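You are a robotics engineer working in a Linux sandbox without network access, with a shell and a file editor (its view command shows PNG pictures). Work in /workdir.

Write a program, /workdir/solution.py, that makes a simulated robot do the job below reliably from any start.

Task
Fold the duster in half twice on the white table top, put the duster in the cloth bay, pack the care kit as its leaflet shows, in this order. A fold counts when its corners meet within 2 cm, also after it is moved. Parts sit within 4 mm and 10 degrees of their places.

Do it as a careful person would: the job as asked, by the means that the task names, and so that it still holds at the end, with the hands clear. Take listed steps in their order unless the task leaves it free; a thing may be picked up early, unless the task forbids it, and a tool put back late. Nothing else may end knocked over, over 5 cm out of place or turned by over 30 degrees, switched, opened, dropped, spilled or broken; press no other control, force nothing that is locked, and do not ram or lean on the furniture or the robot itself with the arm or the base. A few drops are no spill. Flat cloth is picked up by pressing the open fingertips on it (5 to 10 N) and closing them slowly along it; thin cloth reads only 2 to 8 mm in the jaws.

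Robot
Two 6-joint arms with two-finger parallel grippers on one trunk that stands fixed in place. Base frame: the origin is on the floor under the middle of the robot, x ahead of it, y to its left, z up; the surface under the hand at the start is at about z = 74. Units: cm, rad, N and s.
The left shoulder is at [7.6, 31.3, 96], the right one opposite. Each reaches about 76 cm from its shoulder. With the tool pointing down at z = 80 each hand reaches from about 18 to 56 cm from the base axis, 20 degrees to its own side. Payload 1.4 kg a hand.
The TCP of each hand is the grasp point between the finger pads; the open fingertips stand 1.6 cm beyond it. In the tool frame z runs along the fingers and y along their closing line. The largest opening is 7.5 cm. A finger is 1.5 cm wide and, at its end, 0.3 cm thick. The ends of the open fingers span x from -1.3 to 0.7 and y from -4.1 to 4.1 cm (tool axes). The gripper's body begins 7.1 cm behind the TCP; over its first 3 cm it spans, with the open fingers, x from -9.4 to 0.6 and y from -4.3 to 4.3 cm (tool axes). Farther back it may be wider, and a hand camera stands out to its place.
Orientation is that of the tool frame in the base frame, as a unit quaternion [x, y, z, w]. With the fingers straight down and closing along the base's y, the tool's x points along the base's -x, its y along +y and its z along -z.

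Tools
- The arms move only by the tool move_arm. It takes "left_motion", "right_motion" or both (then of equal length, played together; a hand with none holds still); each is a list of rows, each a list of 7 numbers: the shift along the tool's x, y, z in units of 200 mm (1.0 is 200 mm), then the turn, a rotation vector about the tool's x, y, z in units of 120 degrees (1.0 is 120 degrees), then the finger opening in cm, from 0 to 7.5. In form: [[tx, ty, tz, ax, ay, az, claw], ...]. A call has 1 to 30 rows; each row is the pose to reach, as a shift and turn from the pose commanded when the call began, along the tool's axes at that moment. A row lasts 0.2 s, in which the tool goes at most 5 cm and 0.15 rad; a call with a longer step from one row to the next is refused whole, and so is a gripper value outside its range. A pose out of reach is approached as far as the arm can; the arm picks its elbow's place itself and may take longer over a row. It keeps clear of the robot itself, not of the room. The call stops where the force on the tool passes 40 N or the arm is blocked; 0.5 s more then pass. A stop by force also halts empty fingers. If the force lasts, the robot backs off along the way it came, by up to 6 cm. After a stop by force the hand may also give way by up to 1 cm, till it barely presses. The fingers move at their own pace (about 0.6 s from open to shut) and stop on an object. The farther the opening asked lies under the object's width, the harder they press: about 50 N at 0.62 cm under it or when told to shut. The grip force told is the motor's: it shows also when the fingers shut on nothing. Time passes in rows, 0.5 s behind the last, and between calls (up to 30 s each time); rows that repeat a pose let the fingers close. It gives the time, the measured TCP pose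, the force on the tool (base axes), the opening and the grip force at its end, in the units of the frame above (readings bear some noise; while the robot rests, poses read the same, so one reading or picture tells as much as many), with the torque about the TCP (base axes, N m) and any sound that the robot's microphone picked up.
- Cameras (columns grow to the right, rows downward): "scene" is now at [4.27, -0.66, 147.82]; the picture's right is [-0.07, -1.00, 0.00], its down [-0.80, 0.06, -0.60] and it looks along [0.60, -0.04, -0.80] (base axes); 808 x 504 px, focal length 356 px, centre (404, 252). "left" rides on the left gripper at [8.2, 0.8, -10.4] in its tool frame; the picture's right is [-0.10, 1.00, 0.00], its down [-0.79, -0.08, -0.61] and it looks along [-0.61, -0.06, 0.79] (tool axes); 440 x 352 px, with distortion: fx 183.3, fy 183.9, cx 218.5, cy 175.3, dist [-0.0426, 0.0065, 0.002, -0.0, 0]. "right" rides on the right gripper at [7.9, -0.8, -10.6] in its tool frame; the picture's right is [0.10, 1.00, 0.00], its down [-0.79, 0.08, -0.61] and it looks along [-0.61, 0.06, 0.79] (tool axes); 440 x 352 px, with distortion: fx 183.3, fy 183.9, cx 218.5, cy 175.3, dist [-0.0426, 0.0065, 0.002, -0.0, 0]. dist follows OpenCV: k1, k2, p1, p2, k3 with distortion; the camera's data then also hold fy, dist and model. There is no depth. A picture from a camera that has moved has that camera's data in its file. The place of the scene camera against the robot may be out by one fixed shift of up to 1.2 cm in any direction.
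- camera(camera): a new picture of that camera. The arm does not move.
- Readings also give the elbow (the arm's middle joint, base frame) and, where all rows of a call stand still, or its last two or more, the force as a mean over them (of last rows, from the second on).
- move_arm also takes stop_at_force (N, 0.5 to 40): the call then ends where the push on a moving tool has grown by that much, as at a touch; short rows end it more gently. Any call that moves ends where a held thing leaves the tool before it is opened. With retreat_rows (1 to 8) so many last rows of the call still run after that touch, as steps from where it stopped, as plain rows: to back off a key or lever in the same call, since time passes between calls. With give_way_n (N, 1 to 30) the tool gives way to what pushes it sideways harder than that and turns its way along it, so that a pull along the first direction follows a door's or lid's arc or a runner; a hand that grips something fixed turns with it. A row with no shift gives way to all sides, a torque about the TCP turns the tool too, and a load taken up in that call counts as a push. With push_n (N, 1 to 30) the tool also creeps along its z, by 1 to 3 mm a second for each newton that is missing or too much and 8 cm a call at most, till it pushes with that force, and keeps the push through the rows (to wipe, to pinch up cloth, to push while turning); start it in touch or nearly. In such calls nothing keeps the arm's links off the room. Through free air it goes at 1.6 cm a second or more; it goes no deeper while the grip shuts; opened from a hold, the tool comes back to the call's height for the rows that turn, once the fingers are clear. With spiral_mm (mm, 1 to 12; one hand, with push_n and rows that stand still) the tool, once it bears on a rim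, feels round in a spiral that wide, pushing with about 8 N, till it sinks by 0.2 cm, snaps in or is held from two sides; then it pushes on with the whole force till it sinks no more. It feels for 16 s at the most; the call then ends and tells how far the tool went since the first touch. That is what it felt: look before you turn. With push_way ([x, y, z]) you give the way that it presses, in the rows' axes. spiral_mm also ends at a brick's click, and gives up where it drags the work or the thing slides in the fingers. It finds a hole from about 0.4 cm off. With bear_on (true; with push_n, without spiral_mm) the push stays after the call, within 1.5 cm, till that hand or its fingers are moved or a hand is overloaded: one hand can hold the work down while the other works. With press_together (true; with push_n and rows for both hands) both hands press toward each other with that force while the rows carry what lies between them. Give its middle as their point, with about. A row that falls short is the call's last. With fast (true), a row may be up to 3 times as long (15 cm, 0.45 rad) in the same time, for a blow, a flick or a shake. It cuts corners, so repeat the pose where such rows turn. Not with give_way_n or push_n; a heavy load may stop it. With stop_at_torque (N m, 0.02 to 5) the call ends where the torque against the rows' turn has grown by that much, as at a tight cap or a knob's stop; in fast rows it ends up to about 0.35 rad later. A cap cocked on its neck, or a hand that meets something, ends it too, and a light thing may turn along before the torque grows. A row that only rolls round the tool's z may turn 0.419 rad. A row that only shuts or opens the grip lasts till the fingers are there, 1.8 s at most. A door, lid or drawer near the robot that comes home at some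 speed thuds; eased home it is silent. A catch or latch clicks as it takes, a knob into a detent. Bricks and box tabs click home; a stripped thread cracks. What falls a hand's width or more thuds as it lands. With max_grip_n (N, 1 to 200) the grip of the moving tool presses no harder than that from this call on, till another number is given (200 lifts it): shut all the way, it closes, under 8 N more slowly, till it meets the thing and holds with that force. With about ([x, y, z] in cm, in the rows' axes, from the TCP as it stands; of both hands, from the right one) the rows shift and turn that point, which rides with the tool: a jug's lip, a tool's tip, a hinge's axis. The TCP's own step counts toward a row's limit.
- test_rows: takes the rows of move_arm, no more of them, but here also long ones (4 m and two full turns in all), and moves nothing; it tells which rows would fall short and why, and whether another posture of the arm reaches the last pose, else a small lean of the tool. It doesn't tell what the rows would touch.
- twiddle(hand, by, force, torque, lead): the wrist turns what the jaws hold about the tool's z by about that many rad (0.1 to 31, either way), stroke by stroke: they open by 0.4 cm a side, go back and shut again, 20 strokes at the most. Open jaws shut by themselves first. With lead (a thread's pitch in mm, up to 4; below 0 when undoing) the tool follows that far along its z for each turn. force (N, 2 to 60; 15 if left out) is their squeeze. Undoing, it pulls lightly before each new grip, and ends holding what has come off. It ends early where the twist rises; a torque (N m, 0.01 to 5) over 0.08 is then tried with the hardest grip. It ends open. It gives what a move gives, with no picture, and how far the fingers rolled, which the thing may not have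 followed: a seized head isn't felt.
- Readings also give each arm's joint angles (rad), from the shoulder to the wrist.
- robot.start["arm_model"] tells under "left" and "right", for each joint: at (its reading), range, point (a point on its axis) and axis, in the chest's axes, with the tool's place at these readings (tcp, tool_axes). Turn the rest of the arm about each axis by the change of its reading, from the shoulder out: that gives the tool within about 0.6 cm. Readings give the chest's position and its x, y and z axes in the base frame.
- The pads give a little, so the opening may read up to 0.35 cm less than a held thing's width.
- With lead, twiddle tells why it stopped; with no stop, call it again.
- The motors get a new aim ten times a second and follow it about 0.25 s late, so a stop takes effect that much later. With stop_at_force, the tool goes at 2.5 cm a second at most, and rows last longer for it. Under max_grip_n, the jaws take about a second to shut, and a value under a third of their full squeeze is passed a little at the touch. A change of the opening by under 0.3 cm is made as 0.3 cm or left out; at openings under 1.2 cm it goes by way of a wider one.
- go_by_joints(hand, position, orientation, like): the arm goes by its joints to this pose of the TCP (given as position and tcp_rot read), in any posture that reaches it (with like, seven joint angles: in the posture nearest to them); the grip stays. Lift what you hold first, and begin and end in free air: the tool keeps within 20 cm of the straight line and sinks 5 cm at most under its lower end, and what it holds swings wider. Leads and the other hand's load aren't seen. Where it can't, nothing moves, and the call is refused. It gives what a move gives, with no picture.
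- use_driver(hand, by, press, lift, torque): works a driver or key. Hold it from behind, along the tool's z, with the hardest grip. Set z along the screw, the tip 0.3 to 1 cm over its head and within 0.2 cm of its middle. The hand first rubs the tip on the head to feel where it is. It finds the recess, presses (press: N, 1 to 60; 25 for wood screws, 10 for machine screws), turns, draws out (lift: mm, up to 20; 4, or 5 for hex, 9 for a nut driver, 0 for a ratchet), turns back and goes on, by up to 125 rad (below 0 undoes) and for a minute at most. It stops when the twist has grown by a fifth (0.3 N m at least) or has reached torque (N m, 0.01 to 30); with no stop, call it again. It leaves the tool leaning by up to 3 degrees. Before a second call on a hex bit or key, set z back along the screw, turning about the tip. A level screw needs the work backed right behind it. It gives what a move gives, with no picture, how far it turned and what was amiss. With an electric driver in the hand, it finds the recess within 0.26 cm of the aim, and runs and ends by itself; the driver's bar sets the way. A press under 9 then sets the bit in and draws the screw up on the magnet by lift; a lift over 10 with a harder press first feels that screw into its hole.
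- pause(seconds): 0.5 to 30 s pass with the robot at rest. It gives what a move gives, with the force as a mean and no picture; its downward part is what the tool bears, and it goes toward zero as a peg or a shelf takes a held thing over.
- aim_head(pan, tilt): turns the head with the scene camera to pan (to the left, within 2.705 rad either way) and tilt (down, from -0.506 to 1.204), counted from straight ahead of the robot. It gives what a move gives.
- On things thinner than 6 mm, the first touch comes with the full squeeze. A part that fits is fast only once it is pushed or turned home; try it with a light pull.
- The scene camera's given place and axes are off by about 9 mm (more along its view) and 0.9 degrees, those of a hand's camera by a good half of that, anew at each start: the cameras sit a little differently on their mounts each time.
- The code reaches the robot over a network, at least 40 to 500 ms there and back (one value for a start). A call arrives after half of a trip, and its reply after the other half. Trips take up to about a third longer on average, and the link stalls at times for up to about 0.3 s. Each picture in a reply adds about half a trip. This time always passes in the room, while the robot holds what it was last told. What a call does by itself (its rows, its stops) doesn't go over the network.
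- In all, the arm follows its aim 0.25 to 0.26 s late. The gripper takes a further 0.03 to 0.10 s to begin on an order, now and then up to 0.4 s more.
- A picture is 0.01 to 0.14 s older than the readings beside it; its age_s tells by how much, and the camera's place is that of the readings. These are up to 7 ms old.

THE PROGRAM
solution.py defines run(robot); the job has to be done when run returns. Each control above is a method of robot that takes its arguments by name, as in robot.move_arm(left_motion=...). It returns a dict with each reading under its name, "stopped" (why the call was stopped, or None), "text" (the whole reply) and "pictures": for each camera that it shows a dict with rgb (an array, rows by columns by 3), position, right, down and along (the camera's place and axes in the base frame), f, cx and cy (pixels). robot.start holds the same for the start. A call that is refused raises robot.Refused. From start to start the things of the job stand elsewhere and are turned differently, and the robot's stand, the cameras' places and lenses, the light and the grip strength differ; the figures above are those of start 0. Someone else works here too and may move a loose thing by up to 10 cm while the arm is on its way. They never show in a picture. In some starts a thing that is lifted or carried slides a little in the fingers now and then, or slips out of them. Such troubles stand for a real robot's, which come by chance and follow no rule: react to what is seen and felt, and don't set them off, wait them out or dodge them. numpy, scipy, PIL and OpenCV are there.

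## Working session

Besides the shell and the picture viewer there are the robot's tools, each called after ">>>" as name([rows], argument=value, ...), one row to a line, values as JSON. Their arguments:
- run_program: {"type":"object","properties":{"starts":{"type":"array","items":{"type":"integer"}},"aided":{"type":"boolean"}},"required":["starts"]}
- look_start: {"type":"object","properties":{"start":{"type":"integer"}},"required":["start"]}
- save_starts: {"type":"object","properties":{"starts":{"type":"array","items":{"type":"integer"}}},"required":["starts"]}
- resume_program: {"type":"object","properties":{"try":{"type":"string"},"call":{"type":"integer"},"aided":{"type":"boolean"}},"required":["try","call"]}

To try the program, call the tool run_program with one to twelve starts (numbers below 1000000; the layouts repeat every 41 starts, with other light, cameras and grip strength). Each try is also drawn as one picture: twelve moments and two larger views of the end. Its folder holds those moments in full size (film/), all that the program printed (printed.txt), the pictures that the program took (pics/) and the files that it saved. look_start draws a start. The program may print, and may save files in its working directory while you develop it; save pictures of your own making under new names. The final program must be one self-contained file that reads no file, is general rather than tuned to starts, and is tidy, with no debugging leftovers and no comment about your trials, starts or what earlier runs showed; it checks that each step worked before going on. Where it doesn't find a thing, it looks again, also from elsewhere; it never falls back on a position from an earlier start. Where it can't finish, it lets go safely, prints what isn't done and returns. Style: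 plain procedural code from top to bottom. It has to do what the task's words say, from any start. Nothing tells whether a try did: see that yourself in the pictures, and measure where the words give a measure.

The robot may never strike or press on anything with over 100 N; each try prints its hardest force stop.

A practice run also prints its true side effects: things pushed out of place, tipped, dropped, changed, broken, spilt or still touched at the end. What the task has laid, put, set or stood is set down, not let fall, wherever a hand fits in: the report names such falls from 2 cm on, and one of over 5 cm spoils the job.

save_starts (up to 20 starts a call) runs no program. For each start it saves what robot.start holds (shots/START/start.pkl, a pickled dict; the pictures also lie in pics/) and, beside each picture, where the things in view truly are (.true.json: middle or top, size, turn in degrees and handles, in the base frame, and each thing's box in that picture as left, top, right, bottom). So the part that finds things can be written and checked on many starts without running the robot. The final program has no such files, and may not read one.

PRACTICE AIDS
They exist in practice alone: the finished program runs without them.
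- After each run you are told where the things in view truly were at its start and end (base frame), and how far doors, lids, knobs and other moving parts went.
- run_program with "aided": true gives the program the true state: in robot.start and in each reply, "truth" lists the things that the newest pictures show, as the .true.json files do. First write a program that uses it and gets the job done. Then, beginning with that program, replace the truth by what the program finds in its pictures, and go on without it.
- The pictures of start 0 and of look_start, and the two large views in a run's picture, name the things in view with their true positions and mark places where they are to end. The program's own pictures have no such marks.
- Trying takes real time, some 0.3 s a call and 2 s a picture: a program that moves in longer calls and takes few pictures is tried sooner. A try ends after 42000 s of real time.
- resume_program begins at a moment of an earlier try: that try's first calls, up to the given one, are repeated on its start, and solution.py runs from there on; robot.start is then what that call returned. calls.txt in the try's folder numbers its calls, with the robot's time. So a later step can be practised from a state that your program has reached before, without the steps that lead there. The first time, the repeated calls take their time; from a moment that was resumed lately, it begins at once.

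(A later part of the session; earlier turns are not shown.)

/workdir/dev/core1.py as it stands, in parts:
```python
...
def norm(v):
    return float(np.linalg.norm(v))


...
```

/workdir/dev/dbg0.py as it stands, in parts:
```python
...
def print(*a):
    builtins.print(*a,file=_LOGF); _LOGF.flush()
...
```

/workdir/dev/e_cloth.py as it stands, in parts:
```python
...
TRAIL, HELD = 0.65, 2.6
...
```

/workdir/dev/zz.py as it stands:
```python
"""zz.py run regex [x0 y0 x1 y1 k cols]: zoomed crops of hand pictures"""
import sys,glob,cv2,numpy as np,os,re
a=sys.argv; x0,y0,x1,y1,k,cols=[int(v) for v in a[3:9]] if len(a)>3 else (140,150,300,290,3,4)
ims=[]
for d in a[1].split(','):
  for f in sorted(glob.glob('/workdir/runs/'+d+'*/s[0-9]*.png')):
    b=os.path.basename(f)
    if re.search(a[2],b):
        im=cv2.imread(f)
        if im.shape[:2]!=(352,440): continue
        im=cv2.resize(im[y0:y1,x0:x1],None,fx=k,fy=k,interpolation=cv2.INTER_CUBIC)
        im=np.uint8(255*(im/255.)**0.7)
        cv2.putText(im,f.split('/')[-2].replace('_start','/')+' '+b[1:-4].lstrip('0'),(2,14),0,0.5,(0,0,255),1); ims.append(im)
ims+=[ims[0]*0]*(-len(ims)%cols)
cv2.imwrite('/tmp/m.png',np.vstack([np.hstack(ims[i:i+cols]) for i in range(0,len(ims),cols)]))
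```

```bash
cd /workdir/runs; grep -E "FOLDED|IRONED|HALF|REJECTED 1" 082*/log.txt 124*/log.txt | cut -c1-150; ls /workdir/sim; sed -n 1,60p /workdir/sim/cl.py
```

```text
082_start1/log.txt: 453.6 FOLDED (-0.2 -0.0 1.0) (-0.1 -0.1 0.1)
082_start1/log.txt: 468.5 IRONED left (0.0 -0.4 1.3) (0.3 0.1 0.1) moved (3, array([4. , 1.5]))
082_start1/log.txt: 470.6 IRONED right (0.0 -0.4 1.3) (0.3 0.1 0.1) moved (1, array([3.5, 1.3]))
082_start1/log.txt: 481.6 HALF (0.0 -0.4 1.3) (0.3 0.1 0.1)
082_start1/log.txt: 581.4 IRONED left (-0.0 0.2 0.1) (0.0 -0.2 0.3) (-1.8 1.1 0.2) max 2.2 moved (1, array([0.7, 0.1]))
082_start1/log.txt: 583.5 IRONED right (-0.0 0.2 0.1) (0.0 -0.2 0.3) (-1.8 1.1 0.2) max 2.2 moved (1, array([0.7, 0.1]))
082_start13/log.txt: 609.1 FOLDED (-5.4 0.7 2.7) (-4.9 1.8 0.3)
082_start13/log.txt: 622.6 IRONED left (-6.2 8.4 1.6) (-0.7 10.0 0.1) moved (2, array([-1.7,  4.4]))
082_start13/log.txt: 624.2 IRONED right (-6.2 8.4 1.6) (-0.7 10.0 0.1) moved (0, array([ 3.7, -2.3]))
082_start13/log.txt: 634.6 REJECTED 1 [10.0, 27.2, 10.5, 28.5, 37.2, 18.6]
082_start14/log.txt: 468.4 FOLDED (-0.4 0.1 1.2) (-0.3 -0.0 0.9)
082_start14/log.txt: 480.7 IRONED left (0.6 -0.5 0.5) (-0.3 -0.4 0.7) moved (0, array([ 2.8, -3.6]))
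082_start14/log.txt: 482.2 IRONED right (0.6 -0.5 0.5) (-0.3 -0.4 0.7) moved (2, array([ 4.5, -3.5]))
082_start14/log.txt: 492.4 HALF (0.6 -0.5 0.5) (-0.3 -0.4 0.7)
082_start14/log.txt: 517.3 REJECTED 1 [24.8, 0.7, 25.1, 0.6, 25.0, 24.8]
082_start15/log.txt: 392.5 FOLDED (1.0 -0.6 0.1) (-0.7 0.3 0.4)
082_start15/log.txt: 406.2 IRONED left (1.9 -0.3 0.0) (-0.9 -0.9 0.0) moved (2, array([4.1, 4.2]))
082_start15/log.txt: 407.8 IRONED right (1.9 -0.3 0.0) (-0.9 -0.9 0.0) moved (1, array([2.1, 4.7]))
082_start15/log.txt: 418.1 HALF (1.9 -0.1 0.0) (-0.8 -1.0 0.0)
082_start15/log.txt: 500.5 IRONED left (-0.1 -3.6 0.1) (-9.5 -4.4 0.3) (-0.6 -4.0 1.8) max 10.5 moved (2, array([-0.7,  1.4]))
082_start15/log.txt: 502.1 IRONED right (-0.1 -3.6 0.1) (-9.5 -4.4 0.3) (-0.6 -4.0 1.8) max 10.5 moved (2, array([-0.7,  1.4]))
082_start16/log.txt: 509.2 FOLDED (-1.1 -1.6 0.8) (-1.5 -3.5 0.0)
082_start16/log.txt: 523.3 IRONED left (-3.3 6.3 1.2) (10.7 11.5 1.0) moved (3, array([2.2, 3.4]))
082_start16/log.txt: 525.1 IRONED right (-3.3 6.3 1.2) (10.7 11.5 1.0) moved (1, array([ 3.2, -3.4]))
082_start16/log.txt: 535.6 REJECTED 1 [15.7, 29.4, 7.2, 26.8, 19.8, 35.6]
082_start2/log.txt: 571.5 FOLDED (-0.6 -1.0 1.8) (0.6 -0.3 0.9)
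082_start2/log.txt: 584.8 IRONED left (-0.8 -0.5 1.9) (2.2 0.8 0.6) moved (3, array([4. , 4.2]))
082_start2/log.txt: 586.3 IRONED right (-0.8 -0.5 1.9) (2.2 0.8 0.6) moved (1, array([2.3, 4.9]))
082_start2/log.txt: 596.8 HALF (-0.8 -0.6 1.9) (2.1 1.0 0.6)
082_start2/log.txt: 727.6 IRONED left (-0.7 2.3 0.4) (-1.0 0.5 0.2) (-2.7 1.8 2.2) max 3.8 moved (2, array([4.8, 6.4]))
082_start2/log.txt: 729.1 IRONED right (-0.7 2.3 0.4) (-1.0 0.5 0.2) (-2.7 1.8 2.2) max 3.8 moved (2, array([4.8, 6.4]))
082_start4/log.txt: 694.5 FOLDED (-0.4 -1.0 0.7) (-0.4 0.1 1.9)
082_start4/log.txt: 709.4 IRONED left (-0.3 -0.5 0.7) (0.9 0.7 0.6) moved (3, array([4.5, 4. ]))
082_start4/log.txt: 711.3 IRONED right (-0.3 -0.5 0.7) (0.9 0.7 0.6) moved (1, array([2.1, 4.5]))
082_start4/log.txt: 722.2 HALF (-0.3 -0.5 0.7) (0.8 0.8 0.6)
082_start4/log.txt: 818.3 IRONED left (-2.1 1.1 0.1) (-0.9 -1.5 1.3) (-2.0 -1.0 0.7) max 3.1 moved (0, array([-1.4, -0.5]))
082_start4/log.txt: 820.2 IRONED right (-2.1 1.1 0.1) (-0.9 -1.5 1.3) (-2.0 -1.0 0.7) max 3.1 moved (0, array([-1.4, -0.5]))
082_start6/log.txt: 410.9 FOLDED (0.0 -0.1 0.5) (-0.4 0.2 0.6)
082_start6/log.txt: 424.8 IRONED left (0.1 -0.2 0.4) (0.3 0.1 0.5) moved (3, array([ 3.3, -1.8]))
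082_start6/log.txt: 426.8 IRONED right (0.1 -0.2 0.4) (0.3 0.1 0.5) moved (0, array([ 3.2, -2.2]))
082_start6/log.txt: 437.6 HALF (0.1 -0.2 0.4) (0.3 0.1 0.5)
082_start6/log.txt: 464.0 REJECTED 1 [0.5, 28.1, 0.4, 28.4, 28.2, 28.3]
082_start7/log.txt: 458.4 FOLDED (-0.4 0.4 0.2) (-0.2 -0.3 0.0)
082_start7/log.txt: 471.7 IRONED left (0.2 -0.3 0.0) (0.0 -0.3 0.0) moved (0, array([ 2.5, -3.2]))
082_start7/log.txt: 473.3 IRONED right (0.2 -0.3 0.0) (0.0 -0.3 0.0) moved (2, array([ 4. , -2.8]))
082_start7/log.txt: 483.4 HALF (0.2 -0.3 0.0) (-0.0 -0.3 0.0)
082_start7/log.txt: 568.0 IRONED left (0.5 -0.1 0.6) (-0.9 -1.7 0.8) (1.3 -2.3 0.1) max 2.6 moved (0, array([6.1, 4.1]))
082_start7/log.txt: 569.6 IRONED right (0.5 -0.1 0.6) (-0.9 -1.7 0.8) (1.3 -2.3 0.1) max 2.6 moved (0, array([6.1, 4.1]))
124_start14/log.txt: 434.8 FOLDED (-1.4 0.1 2.6) (-0.2 -0.2 1.1)
124_start14/log.txt: 441.6 HALF (-1.4 0.1 2.6) (-0.2 -0.2 1.1)
124_start15/log.txt: 726.7 FOLDED (-2.4 -1.2 1.0) (0.6 0.7 1.1)
124_start15/log.txt: 733.8 HALF (-2.4 -1.1 1.0) (0.6 0.7 1.1)
124_start15/log.txt: 735.2 HALF (-2.4 -1.1 1.0) (0.6 0.7 1.1)
124_start15/log.txt: 736.6 HALF (-2.4 -1.1 1.0) (0.6 0.7 1.1)
124_start15/log.txt: 738.0 HALF (-2.4 -1.1 1.0) (0.6 0.7 1.1)
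124_start15/log.txt: 739.4 REJECTED 1 [1.4, 29.2, 2.8, 27.4, 28.5, 28.1]
124_start19/log.txt: 451.1 FOLDED (-0.1 -0.7 1.5) (0.0 -0.1 0.0)
124_start19/log.txt: 457.9 HALF (-0.1 -0.7 1.5) (0.0 -0.1 0.0)
124_start19/log.txt: 508.3 HALF (-0.1 -0.7 1.5) (-0.0 -0.2 0.0)
124_start19/log.txt: 509.6 HALF (-0.1 -0.7 1.5) (-0.0 -0.2 0.0)
124_start19/log.txt: 510.9 HALF (-0.1 -0.7 1.5) (-0.0 -0.2 0.0)
124_start19/log.txt: 524.5 REJECTED 1 [28.8, 1.7, 29.2, 0.2, 29.4, 28.6]
124_start3/log.txt: 633.4 FOLDED (-1.2 -0.6 2.0) (-0.3 -0.0 0.9)
124_start3/log.txt: 640.5 HALF (-1.2 -0.6 2.0) (-0.3 0.0 0.9)
MUJOCO_LOG.TXT
back.py
cl.py
f2s.py
heaps.pkl
pol.py
pol2.py
speed.py
x1.py
x2.py
x3.py
x4.py
"""Own small cloth model (pinned vertices instead of fingers), cm outside."""
import mujoco, numpy as np, cv2, math, time
from scipy.spatial.transform import Rotation as Ro
mujoco.set_mju_user_warning(lambda s: None)
N=17; L=28.5; H=L/(N-1)
IJ=np.array([(i,j) for i in range(N) for j in range(N)]); MAT=IJ*H-L/2
def tris(i0=0,i1=N-1,j0=0,j1=N-1):
    T=[]
    for i in range(i0,i1):
        for j in range(j0,j1):
            a,b,c,e=i*N+j,(i+1)*N+j,(i+1)*N+j+1,i*N+j+1
            T+=[(a,b,c),(a,c,e)] if not ALT or (i+j)%2==0 else [(a,b,e),(b,c,e)]
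    return np.array(T)
ALT=False
CORN=[0,(N-1)*N,N*N-1,N-1]
def build(young=3e4,dt=0.004,mu=0.6,mut=0.4,damp=1.5,imp=0.95,r=0.001):
    m0=0.02/N/N
    bodies=''.join(f'<body name="v{k}" pos="{x/100} {y/100} 0"><joint type="slide" axis="1 0 0"/><joint type="slide" axis="0 1 0"/><joint type="slide" axis="0 0 1"/><inertial pos="0 0 0" mass="{m0}" diaginertia="1e-9 1e-9 1e-9"/></body>' for k,(x,y) in enumerate(MAT))
    def flex(name,T,inner):
        ids,loc=np.unique(T,return_inverse=True)
        return f'<flex name="{name}" dim="2" radius="{r}" body="{" ".join("v%d"%i for i in ids)}" vertex="{"0 0 0 "*len(ids)}" element="{" ".join(map(str,loc.ravel()))}">{inner}</flex>'
    fl=flex('c',tris(),f'<contact contype="0" conaffinity="0" selfcollide="none" internal="false"/><elasticity young="{young}" poisson="0" thickness="0.001" elastic2d="bend"/>')
    for k,(a,b) in enumerate([(0,0),(0,8),(8,0),(8,8)]):
        fl+=flex(f'p{k}',tris(a,a+8,b,b+8),f'<contact selfcollide="auto" internal="false" condim="3" friction="{mu}" solref="0.01 1" solimp="0.9 0.95 0.001"/>')
    eq=''.join(f'<connect body1="v{k}" anchor="0 0 0" active="false" solref="0.008 1" solimp="0.99 0.99 0.001"/>' for k in range(N*N))
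    x=f'''<mujoco><option timestep="{dt}" integrator="Euler" solver="CG" iterations="30" tolerance="1e-7" jacobian="sparse"/><size memory="300M"/>
<worldbody><geom type="plane" size="2 2 .1" friction="{mut}" priority="1" solref="0.01 1"/>{bodies}</worldbody><deformable>{fl}</deformable>
<equality>{eq}<flex flex="c" solref="{2*dt} 1" solimp="{imp} {imp} 0.001"/></equality></mujoco>'''
    m=mujoco.MjModel.from_xml_string(x); m.dof_damping[:]=damp*m0
    return m
def tool(yaw=0,pitch=0,roll=0): return Ro.from_euler('ZYX',[yaw,-pitch,roll]).as_matrix()   # x heading, y closing, z up
class Sim:
    def __init__(s,**kw): s.m=build(**kw); s.d=mujoco.MjData(s.m); s.h={}; s.set(np.c_[MAT,np.full(N*N,.1)])
    def set(s,X):
        mujoco.mj_resetData(s.m,s.d); s.d.qpos[:]=((X-np.c_[MAT,np.zeros(N*N)])/100).ravel(); s.h={}
    @property
    def X(s): return s.d.qpos.reshape(-1,3)*100+np.c_[MAT,np.zeros(N*N)]
    def apply(s):
        s.d.eq_active[:N*N]=0
        for g in s.h.values():
            s.d.eq_active[g['ids']]=1; s.m.eq_data[g['ids'],3:6]=(g['p']+g['loc']@tool(*g['a']).T)/100
    def wait(s,t):
        s.apply(); mujoco.mj_step(s.m,s.d,max(1,int(round(t/s.m.opt.timestep))))
        if not np.abs(s.d.qvel).max()<30: raise RuntimeError('blown')
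    def grip(s,hand,spot,yaw,w=5.4,all_layers=False):
        X=s.X; p=np.array([*spot,0.]); Q=(X-p)@tool(yaw)
        near=(np.abs(Q[:,0])<1.05)&(np.abs(Q[:,1])<w/2+.5)
        if not near.any(): return False
        if not all_layers:
            k=np.nonzero(near)[0]; seed=k[np.argmax(Q[k,2]-0.25*np.abs(Q[k,1]))]
            near&=np.linalg.norm(MAT-MAT[seed],axis=1)<w/2+1.6
        ids=np.nonzero(near)[0]; q=Q[ids]; mid=(q[:,1].max()+q[:,1].min())/2; mid=q[np.argmin(np.abs(q[:,1]-mid)),1]
        u=q[:,1]-mid; half=np.abs(u).max()
        g=s.h[hand]=dict(ids=ids,p=p,a=np.array([yaw,0.,0.]),loc=q)
        for th in np.linspace(0,1.45,40):
            f=th/1.45; g['loc']=np.c_[q[:,0],mid*(1-f)+u*np.cos(th),q[:,2]*(1-f)+.15*f+(half-np.abs(u))*np.sin(th)]; s.wait(.016)
        return True
    def move(s,ways,v=15.,hook=None):
        """ways: hand -> list of (x,y,z,yaw[,pitch[,roll]])"""
        for goals in zip(*ways.values()):
```

```bash
cd /workdir/runs; cat > /tmp/z.py <<'E'
import re,glob,sys,numpy as np
for d in sorted(glob.glob(sys.argv[1])):
    print(d)
    for l in open(d+'/log.txt'):
        m=re.search(r'top (\d+) loop \((\[\[.*?\]\]), ([\d.]+), ([\d.]+)\) area (\d+) (\[.*\])',l)
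        if m and float(m[3])>0.7:
            C=np.array(eval(m[2])); print('  ',m[1],m[3],(C[:,2]-74).round(1),'x',C[:,0].round(0),m[6])
        m=re.search(r' (TURN|ENDS|TRAIL|EDGE)',l)
        m=re.search(r'pinch (\w+).*gap ([\d.]+).*\((\d), array\((.*)\)\)',l)
        if m: print('         ',m[1][0],m[2],m[3],m[4])
E
python3 /tmp/z.py '124_start19'; python3 /tmp/z.py '124_start8';  python3 /tmp/z.py '124_start14'
```

```text
124_start19
          l 0.25 3 [-5. ,  2.3]
          r 0.17 1 [ 1.7, -2.2]
          l 0.19 0 [-3.2, -1.5]
          r 0.19 1 [ 6.8, -3.8]
   20 0.88 [0.1 0.1 0.1 0.8] x [28. 49. 65. 38.] [20.8, 21.2, 28.8, 26.8, 39.7, 26.4]
          l 0.17 3 [-0.4,  2.1]
          r 0.21 0 [-5.5, -3.7]
          l 0.19 2 [0.1, 1.9]
          r 0.21 3 [-1.2, -2. ]
   27 0.83 [0.5 0.1 1.4 3.2] x [33. 31. 54. 52.] [29.3, 23.2, 25.4, 19.9, 37.8, 31.2]
          l 0.19 1 [-1.8,  1.9]
          r 0.19 0 [ 0.2, -2.1]
          l 0.0 3 [13.3, -0. ]
          l 0.0 0 [13.4, -0.1]
          l 0.0 0 [13.3, -0.2]
          l 0.27 1 [11.,  2.]
          r 0.5 3 [12.8, -1.1]
          l 0.29 1 [-3.5,  0.7]
          r 0.19 3 [-1.4, -2.1]
          r 0.17 0 [-4.3,  1. ]
          l 0.38 2 [ 1.1, -1.1]
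          l 0.4 2 [ 1.1, -0.4]
          r 0.21 0 [ 0.8, -0.4]
          r 0.57 0 [ 1.6, -3. ]
          l 0.19 2 [-3. , -0.4]
          l 0.21 1 [-4.2, -0.7]
          r 0.17 3 [-0.3, -2.3]
124_start8
          l 0.33 3 [-1.7,  3.5]
          r 1.25 1 [ 0.3, -2.5]
          l 0.22 0 [-4.2,  1.6]
          r 0.18 1 [ 5.2, -4.1]
   23 0.76 [0.4 1.5 0.1 0.1] x [27. 51. 48. 37.] [27.2, 27.8, 14.0, 26.1, 26.8, 38.6]
          l 0.18 3 [-1.4,  3.3]
          r 0.2 0 [-2.5, -0.7]
          l 0.2 2 [-1.1,  1.6]
          r 0.22 1 [1.6, 0.8]
          l 0.15 3 [1.2, 0.4]
          r 0.18 0 [-0.4, -1.4]
   33 0.86 [2.5 0.1 0.1 0.6] x [59. 32. 30. 53.] [26.8, 28.5, 23.3, 26.5, 39.1, 35.0]
          l 0.2 2 [-1.5,  2.2]
          r 0.18 1 [-1. , -1.1]
   37 0.88 [0.1 0.4 0.7 0.1] x [31. 54. 54. 31.] [23.1, 28.2, 23.1, 28.5, 37.5, 35.6]
          l 0.18 3 [-1.1,  1.8]
          r 0.2 0 [-1. , -1.7]
   47 0.9 [0.3 0.1 0.1 1.3] x [54. 33. 31. 55.] [21.8, 27.5, 23.6, 27.8, 37.9, 33.5]
          l 0.22 2 [-1.1,  2.8]
          r 0.2 1 [ 0.4, -0.1]
   51 0.88 [0.1 0.2 0.7 0.1] x [31. 55. 55. 33.] [24.1, 28.1, 21.9, 27.5, 38.0, 34.0]
          l 0.18 3 [-0.4,  1.1]
          r 0.2 0 [-2.2, -2.3]
   55 0.89 [1.5 0.1 0.2 1.3] x [55. 34. 32. 59.] [21.0, 27.7, 27.7, 26.4, 37.4, 35.0]
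          l 0.2 2 [-1.1,  2.8]
          r 0.2 1 [0.3, 0.1]
   59 0.88 [0.2 0.4 0.8 0.1] x [31. 55. 55. 34.] [23.6, 28.0, 21.5, 27.1, 37.5, 33.5]
          l 0.18 3 [0.9, 0.3]
          r 0.22 0 [-1., -2.]
   63 0.86 [1.7 0.1 0.2 0.4] x [54. 33. 34. 57.] [21.6, 27.4, 23.7, 28.6, 37.5, 34.4]
          l 0.22 2 [-0.5,  2.7]
          r 0.2 1 [0.3, 0.2]
124_start14
          l 0.3 3 [-1.5,  3.2]
          r 0.18 1 [2.1, 2.1]
          l 0.22 3 [-2. ,  1.2]
          r 0.22 2 [3.4, 6.2]
          l 0.22 2 [-1.7,  1.3]
          r 0.22 1 [ 0.8, -2.3]
   18 0.96 [0.5 1.4 1.5 1.8] x [29. 57. 57. 29.] [27.6, 27.7, 28.1, 28.2, 39.8, 39.2]
          l 0.18 3 [-0.8,  2.1]
          r 0.18 0 [-1.4, -2.1]
   22 0.88 [2.5 0.3 0.1 3.4] x [52. 29. 28. 53.] [23.1, 29.2, 24.7, 26.0, 36.9, 36.0]
          l 0.18 2 [-1.1,  2.5]
          r 0.18 1 [-1.2, -1.8]
          l 0.18 1 [12.8, -0.8]
          r 0.22 0 [13. ,  6.2]
          r 0.18 1 [1.5, 3.2]
          l 0.85 3 [-1.6,  2.5]
          r 0.26 0 [ 0.3, -0.3]
          l 0.22 3 [-0.9,  2.4]
          l 0.81 3 [-0.6,  4. ]
          r 0.22 1 [-2.2,  1.8]
          r 0.22 0 [ 2.5, -0.5]
          l 0.15 3 [0.1, 2.1]
```

```bash
cd /workdir/dev; python3 zz.py 124_start19,124_start14,124_start3,124_start15 'oneleft|oneright' 110 110 330 290 2 4
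```

```text
(no output)
```

View /tmp/m.png

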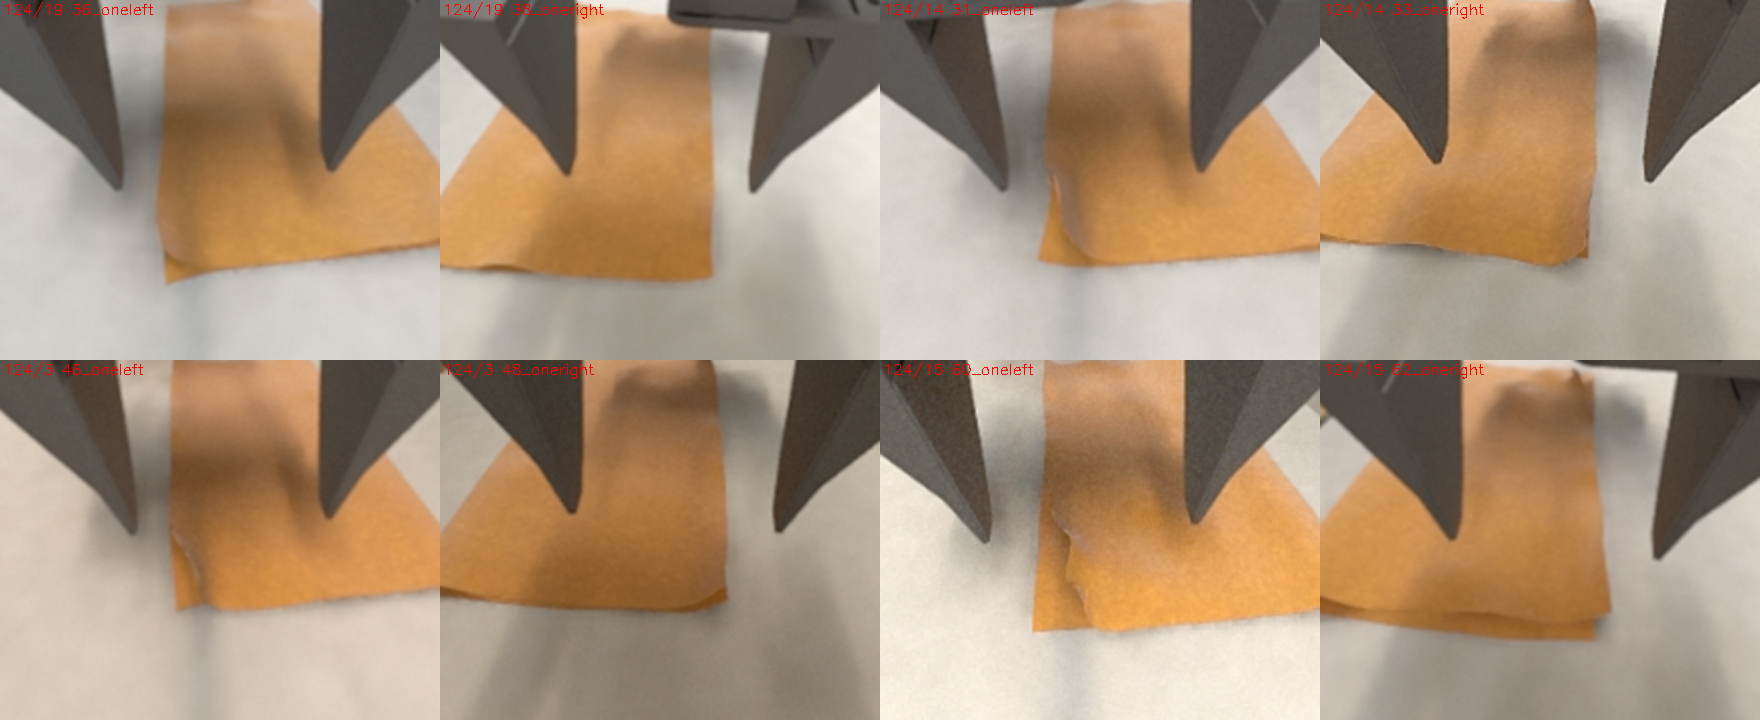

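```bash
cd /workdir/runs; cat > /tmp/z2.py <<'E'
import re,glob,sys,numpy as np
rows=[]
for d in sorted(sum((glob.glob(g+'*') for g in ('073','076','077','080','082','124')),[])):
    grips={i:[] for i in range(4)}; step=0; last=''
    for l in open(d+'/log.txt'):
        m=re.search(r' (TURN|ENDS|TRAIL|EDGE|FLAT|FOLDED|STRIP|HALF)',l)
        if m: last=m[1]; step+=1
        m=re.search(r'top (\d+) loop \((\[\[.*?\]\]), ([\d.]+), ([\d.]+)\) area (\d+) (\[.*\])',l)
        if m and float(m[3])>0.78 and last in('EDGE','FLAT'):
            C=np.array(eval(m[2])); o=np.argsort(C[:,0])[:2]
            hem=np.linalg.norm(C[o[0]]-C[o[1]])
            if hem>24 and (o[0]-o[1])%2:
                o=sorted(o,key=lambda i:-(i%2))
                print(d.replace('_start','/'),m[1],'hem %.1f'%hem,' | '.join('%d z%.1f %s'%(i,C[i,2]-74,[(step-s,r) for s,r in grips[i]][-4:]) for i in o))
        m=re.search(r'pinch (\w+).*gap ([\d.]+).*\((\d), array\((.*)\)\)',l)
        if m and float(m[2])>0.07:
            r=np.linalg.norm(eval(m[4]))
            if r<7: grips[int(m[3])].append((step,round(float(r),1)))
E
python3 /tmp/z2.py | tr -d ',' | cut -c1-130
```

```text
073/2 27 hem 29.5 1 z0.4 [(1 2.6) (1 3.7) (1 3.3) (1 1.1)] | 0 z0.1 [(1 1.4) (1 1.9)]
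073/7 19 hem 29.0 1 z0.1 [(1 3.6) (1 2.7)] | 0 z0.1 [(1 2.5)]
073/8 40 hem 28.0 3 z1.7 [(2 2.0) (2 3.1) (1 1.9) (0 2.7)] | 0 z0.1 [(2 3.0) (0 6.7)]
076/13 45 hem 29.0 3 z1.4 [(6 2.8) (5 3.6) (2 3.8) (1 3.2)] | 0 z0.1 [(5 4.2) (4 0.8) (3 4.3) (2 3.1)]
076/14 39 hem 28.7 1 z0.1 [(6 5.7) (5 5.2) (3 3.4) (2 4.3)] | 2 z1.7 [(3 3.8) (2 5.8) (1 2.4)]
076/17 35 hem 27.9 1 z0.1 [(6 3.4) (2 6.9) (1 1.0)] | 2 z0.1 [(3 1.5) (1 2.2)]
076/18 41 hem 29.5 1 z0.4 [(5 4.4) (3 3.8)] | 0 z0.1 [(4 4.0) (2 3.7) (1 4.4)]
076/2 31 hem 28.2 1 z2.0 [(5 3.9) (4 1.7) (2 5.5)] | 2 z0.1 [(2 4.3) (1 6.1)]
076/9 19 hem 29.1 1 z0.1 [(1 3.7)] | 2 z0.1 []
077/0 23 hem 28.8 3 z0.6 [(3 1.9) (2 3.5)] | 0 z0.1 [(2 4.3)]
077/0 83 hem 28.2 3 z0.9 [(17 1.9) (16 3.5) (6 3.7) (5 5.9)] | 2 z0.1 [(10 1.3) (7 4.3) (5 3.8) (4 3.5)]
077/10 36 hem 28.7 3 z0.1 [(5 4.3) (4 2.9) (3 3.9) (2 6.8)] | 2 z0.1 [(4 3.2) (2 3.9)]
077/10 39 hem 28.7 1 z0.1 [(8 3.5) (7 1.5) (6 1.3) (1 3.4)] | 0 z0.3 [(7 3.3) (4 6.0) (2 3.3) (1 3.3)]
077/10 42 hem 29.4 3 z0.1 [(6 2.9) (5 3.9) (4 6.8) (1 3.8)] | 2 z0.1 [(6 3.2) (4 3.9) (1 1.3)]
077/10 70 hem 28.6 3 z0.8 [(9 6.8) (6 3.8) (2 2.0) (1 4.2)] | 2 z1.3 [(11 3.2) (9 3.9) (6 1.3) (1 3.3)]
077/10 73 hem 28.0 1 z1.1 [(8 3.4) (6 3.5) (4 2.9) (1 3.0)] | 0 z0.1 [(9 3.3) (8 3.3) (6 4.0) (1 3.6)]
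077/11 30 hem 27.5 3 z2.3 [(6 3.5) (5 2.0) (3 4.3) (1 4.9)] | 0 z0.1 [(4 4.5) (3 4.8) (1 2.1)]
077/19 22 hem 28.4 1 z2.0 [(1 5.9)] | 0 z0.1 []
077/19 54 hem 28.9 3 z1.0 [(9 2.6) (4 2.7) (3 2.3) (1 3.3)] | 0 z0.1 [(6 1.8) (5 3.8) (4 3.2) (1 3.7)]
077/22 62 hem 28.4 1 z0.1 [(10 4.5) (9 4.0) (6 1.6) (1 2.8)] | 2 z1.2 [(11 4.6) (9 2.1) (4 3.5) (1 1.6)]
077/24 29 hem 28.6 3 z0.1 [(6 1.2) (5 5.0) (2 0.4)] | 2 z0.3 []
077/25 52 hem 28.0 3 z0.5 [(10 1.6) (8 4.1) (6 6.3) (2 6.3)] | 2 z0.1 [(7 5.8) (5 3.1) (1 4.0)]
077/25 55 hem 28.6 1 z1.1 [(9 2.7) (6 3.5) (2 3.6) (1 2.9)] | 0 z0.1 [(7 5.2) (4 4.3) (3 3.6) (1 3.9)]
077/25 67 hem 28.3 1 z2.0 [(10 3.5) (6 3.6) (5 2.9) (2 5.7)] | 0 z1.5 [(5 3.9) (3 3.4) (2 4.5) (1 3.6)]
077/25 70 hem 29.3 3 z1.0 [(5 3.1) (4 5.1) (2 2.8) (1 2.4)] | 2 z0.2 [(11 3.1) (7 4.0) (5 3.6) (1 2.4)]
077/25 73 hem 28.7 1 z1.4 [(8 3.6) (7 2.9) (4 5.7) (1 4.1)] | 0 z0.1 [(5 3.4) (4 4.5) (3 3.6) (1 4.0)]
077/26 31 hem 28.2 1 z0.1 [(6 0.8) (3 3.4) (1 3.6)] | 0 z0.1 [(6 4.1) (2 4.0) (1 3.5)]
077/26 42 hem 27.8 3 z0.1 [(11 2.9) (9 2.5) (8 3.0) (4 3.9)] | 0 z0.1 [(6 4.0) (5 3.5) (3 5.1) (1 3.6)]
077/26 70 hem 27.5 3 z0.1 [(6 3.5) (4 3.6) (2 1.5) (1 4.0)] | 2 z0.1 [(16 3.4) (12 4.6) (10 2.4) (8 3.6)]
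077/3 27 hem 28.5 3 z0.1 [(6 1.5) (5 3.2)] | 2 z0.1 [(3 2.8) (2 3.8)]
077/5 22 hem 29.2 1 z0.1 [(4 5.0) (1 1.5)] | 2 z0.1 [(4 3.9) (3 5.8)]
077/8 22 hem 28.9 1 z0.9 [(1 4.4)] | 0 z0.1 [(2 2.2)]
080/0 28 hem 29.0 1 z0.1 [(5 1.7) (4 2.7) (3 4.4) (2 2.5)] | 0 z0.3 [(4 1.8)]
080/11 22 hem 29.6 1 z0.1 [(2 2.2)] | 2 z0.1 []
080/22 33 hem 25.3 1 z0.1 [(6 3.5) (5 2.8) (2 1.5)] | 2 z0.2 [(3 3.1) (2 2.8) (1 2.8)]
080/24 30 hem 29.0 3 z1.0 [(4 3.4) (3 2.6) (2 2.7) (1 2.3)] | 2 z0.1 []
080/25 30 hem 27.9 1 z1.1 [(2 3.4) (1 3.0)] | 2 z1.7 [(3 3.6) (1 5.4)]
080/26 21 hem 29.4 3 z0.1 [(2 3.5) (1 0.9)] | 0 z0.1 [(2 1.0) (1 1.7)]
080/5 26 hem 28.8 3 z0.2 [(5 4.7) (3 3.0)] | 0 z0.1 [(4 3.5) (2 5.0) (1 3.7)]
080/8 27 hem 28.2 1 z1.7 [(4 2.3) (3 2.8)] | 0 z0.4 [(3 2.9) (2 7.0)]
080/8 31 hem 28.7 3 z0.2 [(5 4.0) (3 3.9) (1 3.3)] | 2 z0.1 [(2 3.9) (1 3.4)]
082/1 21 hem 29.6 3 z0.1 [(3 3.0) (2 6.0)] | 2 z0.1 [(1 1.6)]
082/12 28 hem 27.5 1 z0.1 [(2 3.0) (1 4.9)] | 2 z0.3 []
082/12 43 hem 29.1 1 z0.1 [(7 3.0) (6 4.9) (4 2.8) (1 2.2)] | 0 z0.7 [(8 1.8) (6 3.9) (5 0.2) (1 1.9)]
082/13 20 hem 28.7 1 z0.1 [(2 2.6)] | 2 z0.1 []
082/13 30 hem 25.3 3 z1.7 [(3 2.7) (1 1.3)] | 0 z0.1 [(2 3.7) (1 2.8)]
082/13 42 hem 28.1 3 z2.0 [(5 2.7) (3 1.3) (1 1.9)] | 0 z0.6 [(4 3.7) (3 2.8) (1 3.1)]
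082/13 46 hem 28.8 1 z0.1 [(6 2.6) (3 2.1) (1 1.8)] | 2 z0.1 [(3 1.4) (1 1.9)]
082/14 21 hem 29.0 3 z0.1 [(4 3.5) (1 3.1)] | 2 z0.1 [(3 4.3) (1 2.6)]
082/16 24 hem 27.4 1 z1.4 [(2 2.0) (1 2.4)] | 2 z0.1 [(1 2.1)]
082/16 29 hem 29.1 3 z0.1 [(3 2.9) (1 1.8)] | 0 z0.1 [(1 1.5)]
082/16 62 hem 28.5 1 z1.2 [(10 2.4) (8 0.6) (5 5.3) (4 2.1)] | 0 z0.2 [(9 1.5) (7 1.8) (3 1.1) (1 3.4)]
082/17 28 hem 28.6 3 z1.0 [(5 3.1) (2 3.8)] | 0 z0.1 [(3 4.3)]
082/17 38 hem 27.6 1 z0.1 [(4 1.7) (1 1.1)] | 2 z0.4 [(6 3.1) (5 3.4) (3 2.1) (1 1.7)]
082/17 42 hem 28.9 3 z0.3 [(7 3.1) (4 3.8) (1 1.5)] | 0 z0.4 [(5 4.3) (1 1.8)]
082/17 52 hem 26.1 1 z0.1 [(6 1.7) (3 1.1) (1 0.8)] | 2 z0.1 [(7 3.4) (5 2.1) (3 1.7) (1 1.9)]
082/17 65 hem 28.1 1 z2.2 [(8 1.7) (5 1.1) (3 0.8) (1 6.2)] | 0 z0.1 [(8 4.3) (4 1.8) (2 2.0)]
082/2 19 hem 28.7 1 z0.1 [(2 2.9)] | 2 z0.1 []
082/2 29 hem 27.6 3 z0.1 [(3 3.4) (1 1.6)] | 0 z0.1 [(2 4.4) (1 0.9)]
082/2 33 hem 29.1 1 z0.1 [(4 2.9) (1 2.1)] | 2 z0.1 [(1 1.6)]
082/2 43 hem 29.1 3 z0.1 [(5 3.4) (3 1.6) (1 1.0)] | 0 z0.1 [(4 4.4) (3 0.9) (1 1.8)]
082/4 24 hem 28.1 1 z1.2 [(2 2.4)] | 2 z0.1 []
082/4 28 hem 27.6 3 z0.1 [(3 2.6) (1 1.5)] | 0 z0.1 [(2 4.3) (1 1.5)]
082/4 33 hem 28.6 1 z1.4 [(4 2.4) (1 0.9)] | 2 z0.1 [(1 1.3)]
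082/4 37 hem 28.5 3 z0.1 [(5 2.6) (3 1.5) (1 1.2)] | 0 z0.3 [(4 4.3) (3 1.5) (1 1.8)]
082/6 18 hem 29.3 1 z0.1 [(2 2.1) (1 3.2)] | 2 z0.1 []
082/6 50 hem 28.7 3 z0.9 [(8 1.8) (3 0.6) (2 1.5) (1 0.5)] | 2 z0.1 [(7 1.3) (4 3.9) (3 2.5)]
082/6 54 hem 29.6 1 z0.1 [(10 3.2) (8 1.9) (3 3.4) (1 1.9)] | 0 z0.2 [(10 3.8) (9 1.7) (2 3.2) (1 1.7)]
082/7 20 hem 29.3 3 z0.5 [(2 3.6)] | 2 z0.2 [(1 6.8)]
082/9 38 hem 29.2 1 z0.1 [(6 2.7) (4 3.4)] | 0 z0.2 [(7 2.8) (5 2.4) (3 2.7) (1 2.9)]
082/9 44 hem 29.5 1 z0.1 [(8 2.7) (6 3.4) (1 2.5)] | 0 z0.8 [(7 2.4) (5 2.7) (3 2.9) (1 2.7)]
124/14 18 hem 28.2 3 z1.8 [(2 3.5) (1 2.3)] | 0 z0.5 []
124/14 22 hem 29.2 1 z0.3 [(3 3.0) (1 2.4)] | 2 z0.1 [(1 2.1)]
124/15 33 hem 27.2 3 z0.1 [(4 3.6) (3 3.1) (1 2.5)] | 0 z0.1 [(4 2.0) (2 3.8) (1 2.7)]
124/15 37 hem 29.1 1 z0.1 [(4 2.8) (3 3.5) (1 2.6)] | 2 z0.7 [(1 2.4)]
124/15 47 hem 28.7 3 z0.1 [(6 3.6) (5 3.1) (3 2.5) (1 0.6)] | 0 z0.1 [(6 2.0) (4 3.8) (3 2.7) (1 2.5)]
124/18 36 hem 28.4 3 z1.3 [(8 4.3) (7 1.3) (3 0.8) (2 4.5)] | 0 z0.9 [(5 2.3) (4 2.7) (2 3.4) (1 6.0)]
124/19 27 hem 29.3 1 z0.1 [(3 2.8)] | 0 z0.5 [(2 3.5) (1 6.6)]
124/2 37 hem 27.7 1 z1.3 [(6 2.8) (4 4.5) (2 0.1)] | 2 z1.2 [(5 3.9) (3 2.4) (2 2.2)]
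124/2 41 hem 25.5 3 z0.1 [(7 2.8) (6 1.7) (5 2.9) (1 3.1)] | 0 z0.1 [(2 2.5) (1 2.3)]
124/2 48 hem 26.5 3 z1.1 [(8 1.7) (7 2.9) (3 3.1) (1 6.7)] | 2 z1.9 [(8 3.9) (6 2.4) (5 2.2) (2 2.5)]
124/2 52 hem 27.2 1 z0.1 [(8 4.5) (6 0.1) (3 1.7) (1 2.6)] | 0 z0.1 [(5 2.5) (4 2.3) (2 2.1) (1 2.2)]
124/2 56 hem 27.5 3 z0.7 [(9 2.9) (5 3.1) (3 6.7) (1 1.1)] | 2 z0.8 [(8 2.4) (7 2.2) (4 2.5) (1 1.3)]
124/3 27 hem 28.9 1 z0.3 [(5 1.5) (3 1.8) (1 3.0)] | 0 z0.1 [(2 3.2) (1 2.4)]
124/3 37 hem 29.0 3 z0.1 [(6 2.8) (1 4.2)] | 2 z0.1 [(5 0.6) (3 2.2) (1 1.9)]
124/4 37 hem 26.5 1 z0.1 [(4 2.6) (3 5.8) (1 3.0)] | 2 z0.3 [(1 2.2)]
124/5 28 hem 29.1 3 z0.4 [(5 3.9) (3 3.1)] | 2 z0.1 [(2 3.4)]
124/5 38 hem 28.3 1 z0.1 [(6 2.5) (5 4.1) (2 2.7) (1 1.5)] | 0 z0.1 [(5 4.5) (4 2.9) (3 6.3) (1 2.4)]
124/5 42 hem 29.3 3 z0.8 [(7 3.9) (5 3.1) (1 2.4)] | 2 z0.1 [(4 3.4) (1 2.3)]
124/5 52 hem 28.0 1 z0.1 [(7 4.1) (4 2.7) (3 1.5) (1 2.1)] | 0 z0.1 [(6 2.9) (5 6.3) (3 2.4) (1 3.2)]
124/5 56 hem 29.5 3 z0.1 [(9 3.9) (7 3.1) (3 2.4) (1 3.1)] | 2 z0.6 [(6 3.4) (3 2.3) (1 2.6)]
124/8 33 hem 28.5 1 z0.1 [(4 2.5) (3 6.6) (1 1.8)] | 2 z0.1 [(1 1.9)]
124/8 37 hem 28.5 3 z0.1 [(5 3.9) (3 3.6) (1 1.3)] | 0 z0.1 [(4 4.5) (3 2.6) (1 1.5)]
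124/8 47 hem 27.5 1 z0.1 [(6 2.5) (5 6.6) (3 1.8) (1 1.5)] | 2 z0.1 [(3 1.9) (1 2.7)]
124/8 51 hem 27.5 3 z0.1 [(7 3.9) (5 3.6) (3 1.3) (1 2.1)] | 0 z0.1 [(6 4.5) (5 2.6) (3 1.5) (1 2.0)]
124/8 55 hem 27.7 1 z0.1 [(7 6.6) (5 1.8) (3 1.5) (1 0.4)] | 2 z0.2 [(5 1.9) (3 2.7) (1 3.0)]
124/8 59 hem 27.1 3 z0.1 [(7 3.6) (5 1.3) (3 2.1) (1 1.2)] | 0 z0.2 [(7 2.6) (5 1.5) (3 2.0) (1 3.2)]
124/8 63 hem 27.4 1 z0.1 [(7 1.8) (5 1.5) (3 0.4) (1 0.3)] | 2 z0.2 [(7 1.9) (5 2.7) (3 3.0) (1 3.0)]
124/9 46 hem 27.8 3 z1.5 [(5 1.7) (4 1.6) (2 4.9) (1 1.7)] | 0 z0.1 [(9 1.9) (3 3.3)]
124/9 50 hem 27.3 1 z0.1 [(7 6.5) (5 2.6) (3 0.6) (1 1.4)] | 2 z0.5 [(6 4.1) (4 3.4) (2 3.5) (1 2.7)]
124/9 54 hem 28.4 3 z1.1 [(6 1.6) (4 4.9) (3 1.7) (1 1.9)] | 0 z0.1 [(11 1.9) (5 3.3) (1 2.2)]
124/9 58 hem 26.2 1 z0.1 [(7 2.6) (5 0.6) (3 1.4) (1 0.5)] | 2 z0.6 [(6 3.4) (4 3.5) (3 2.7) (1 2.3)]
```

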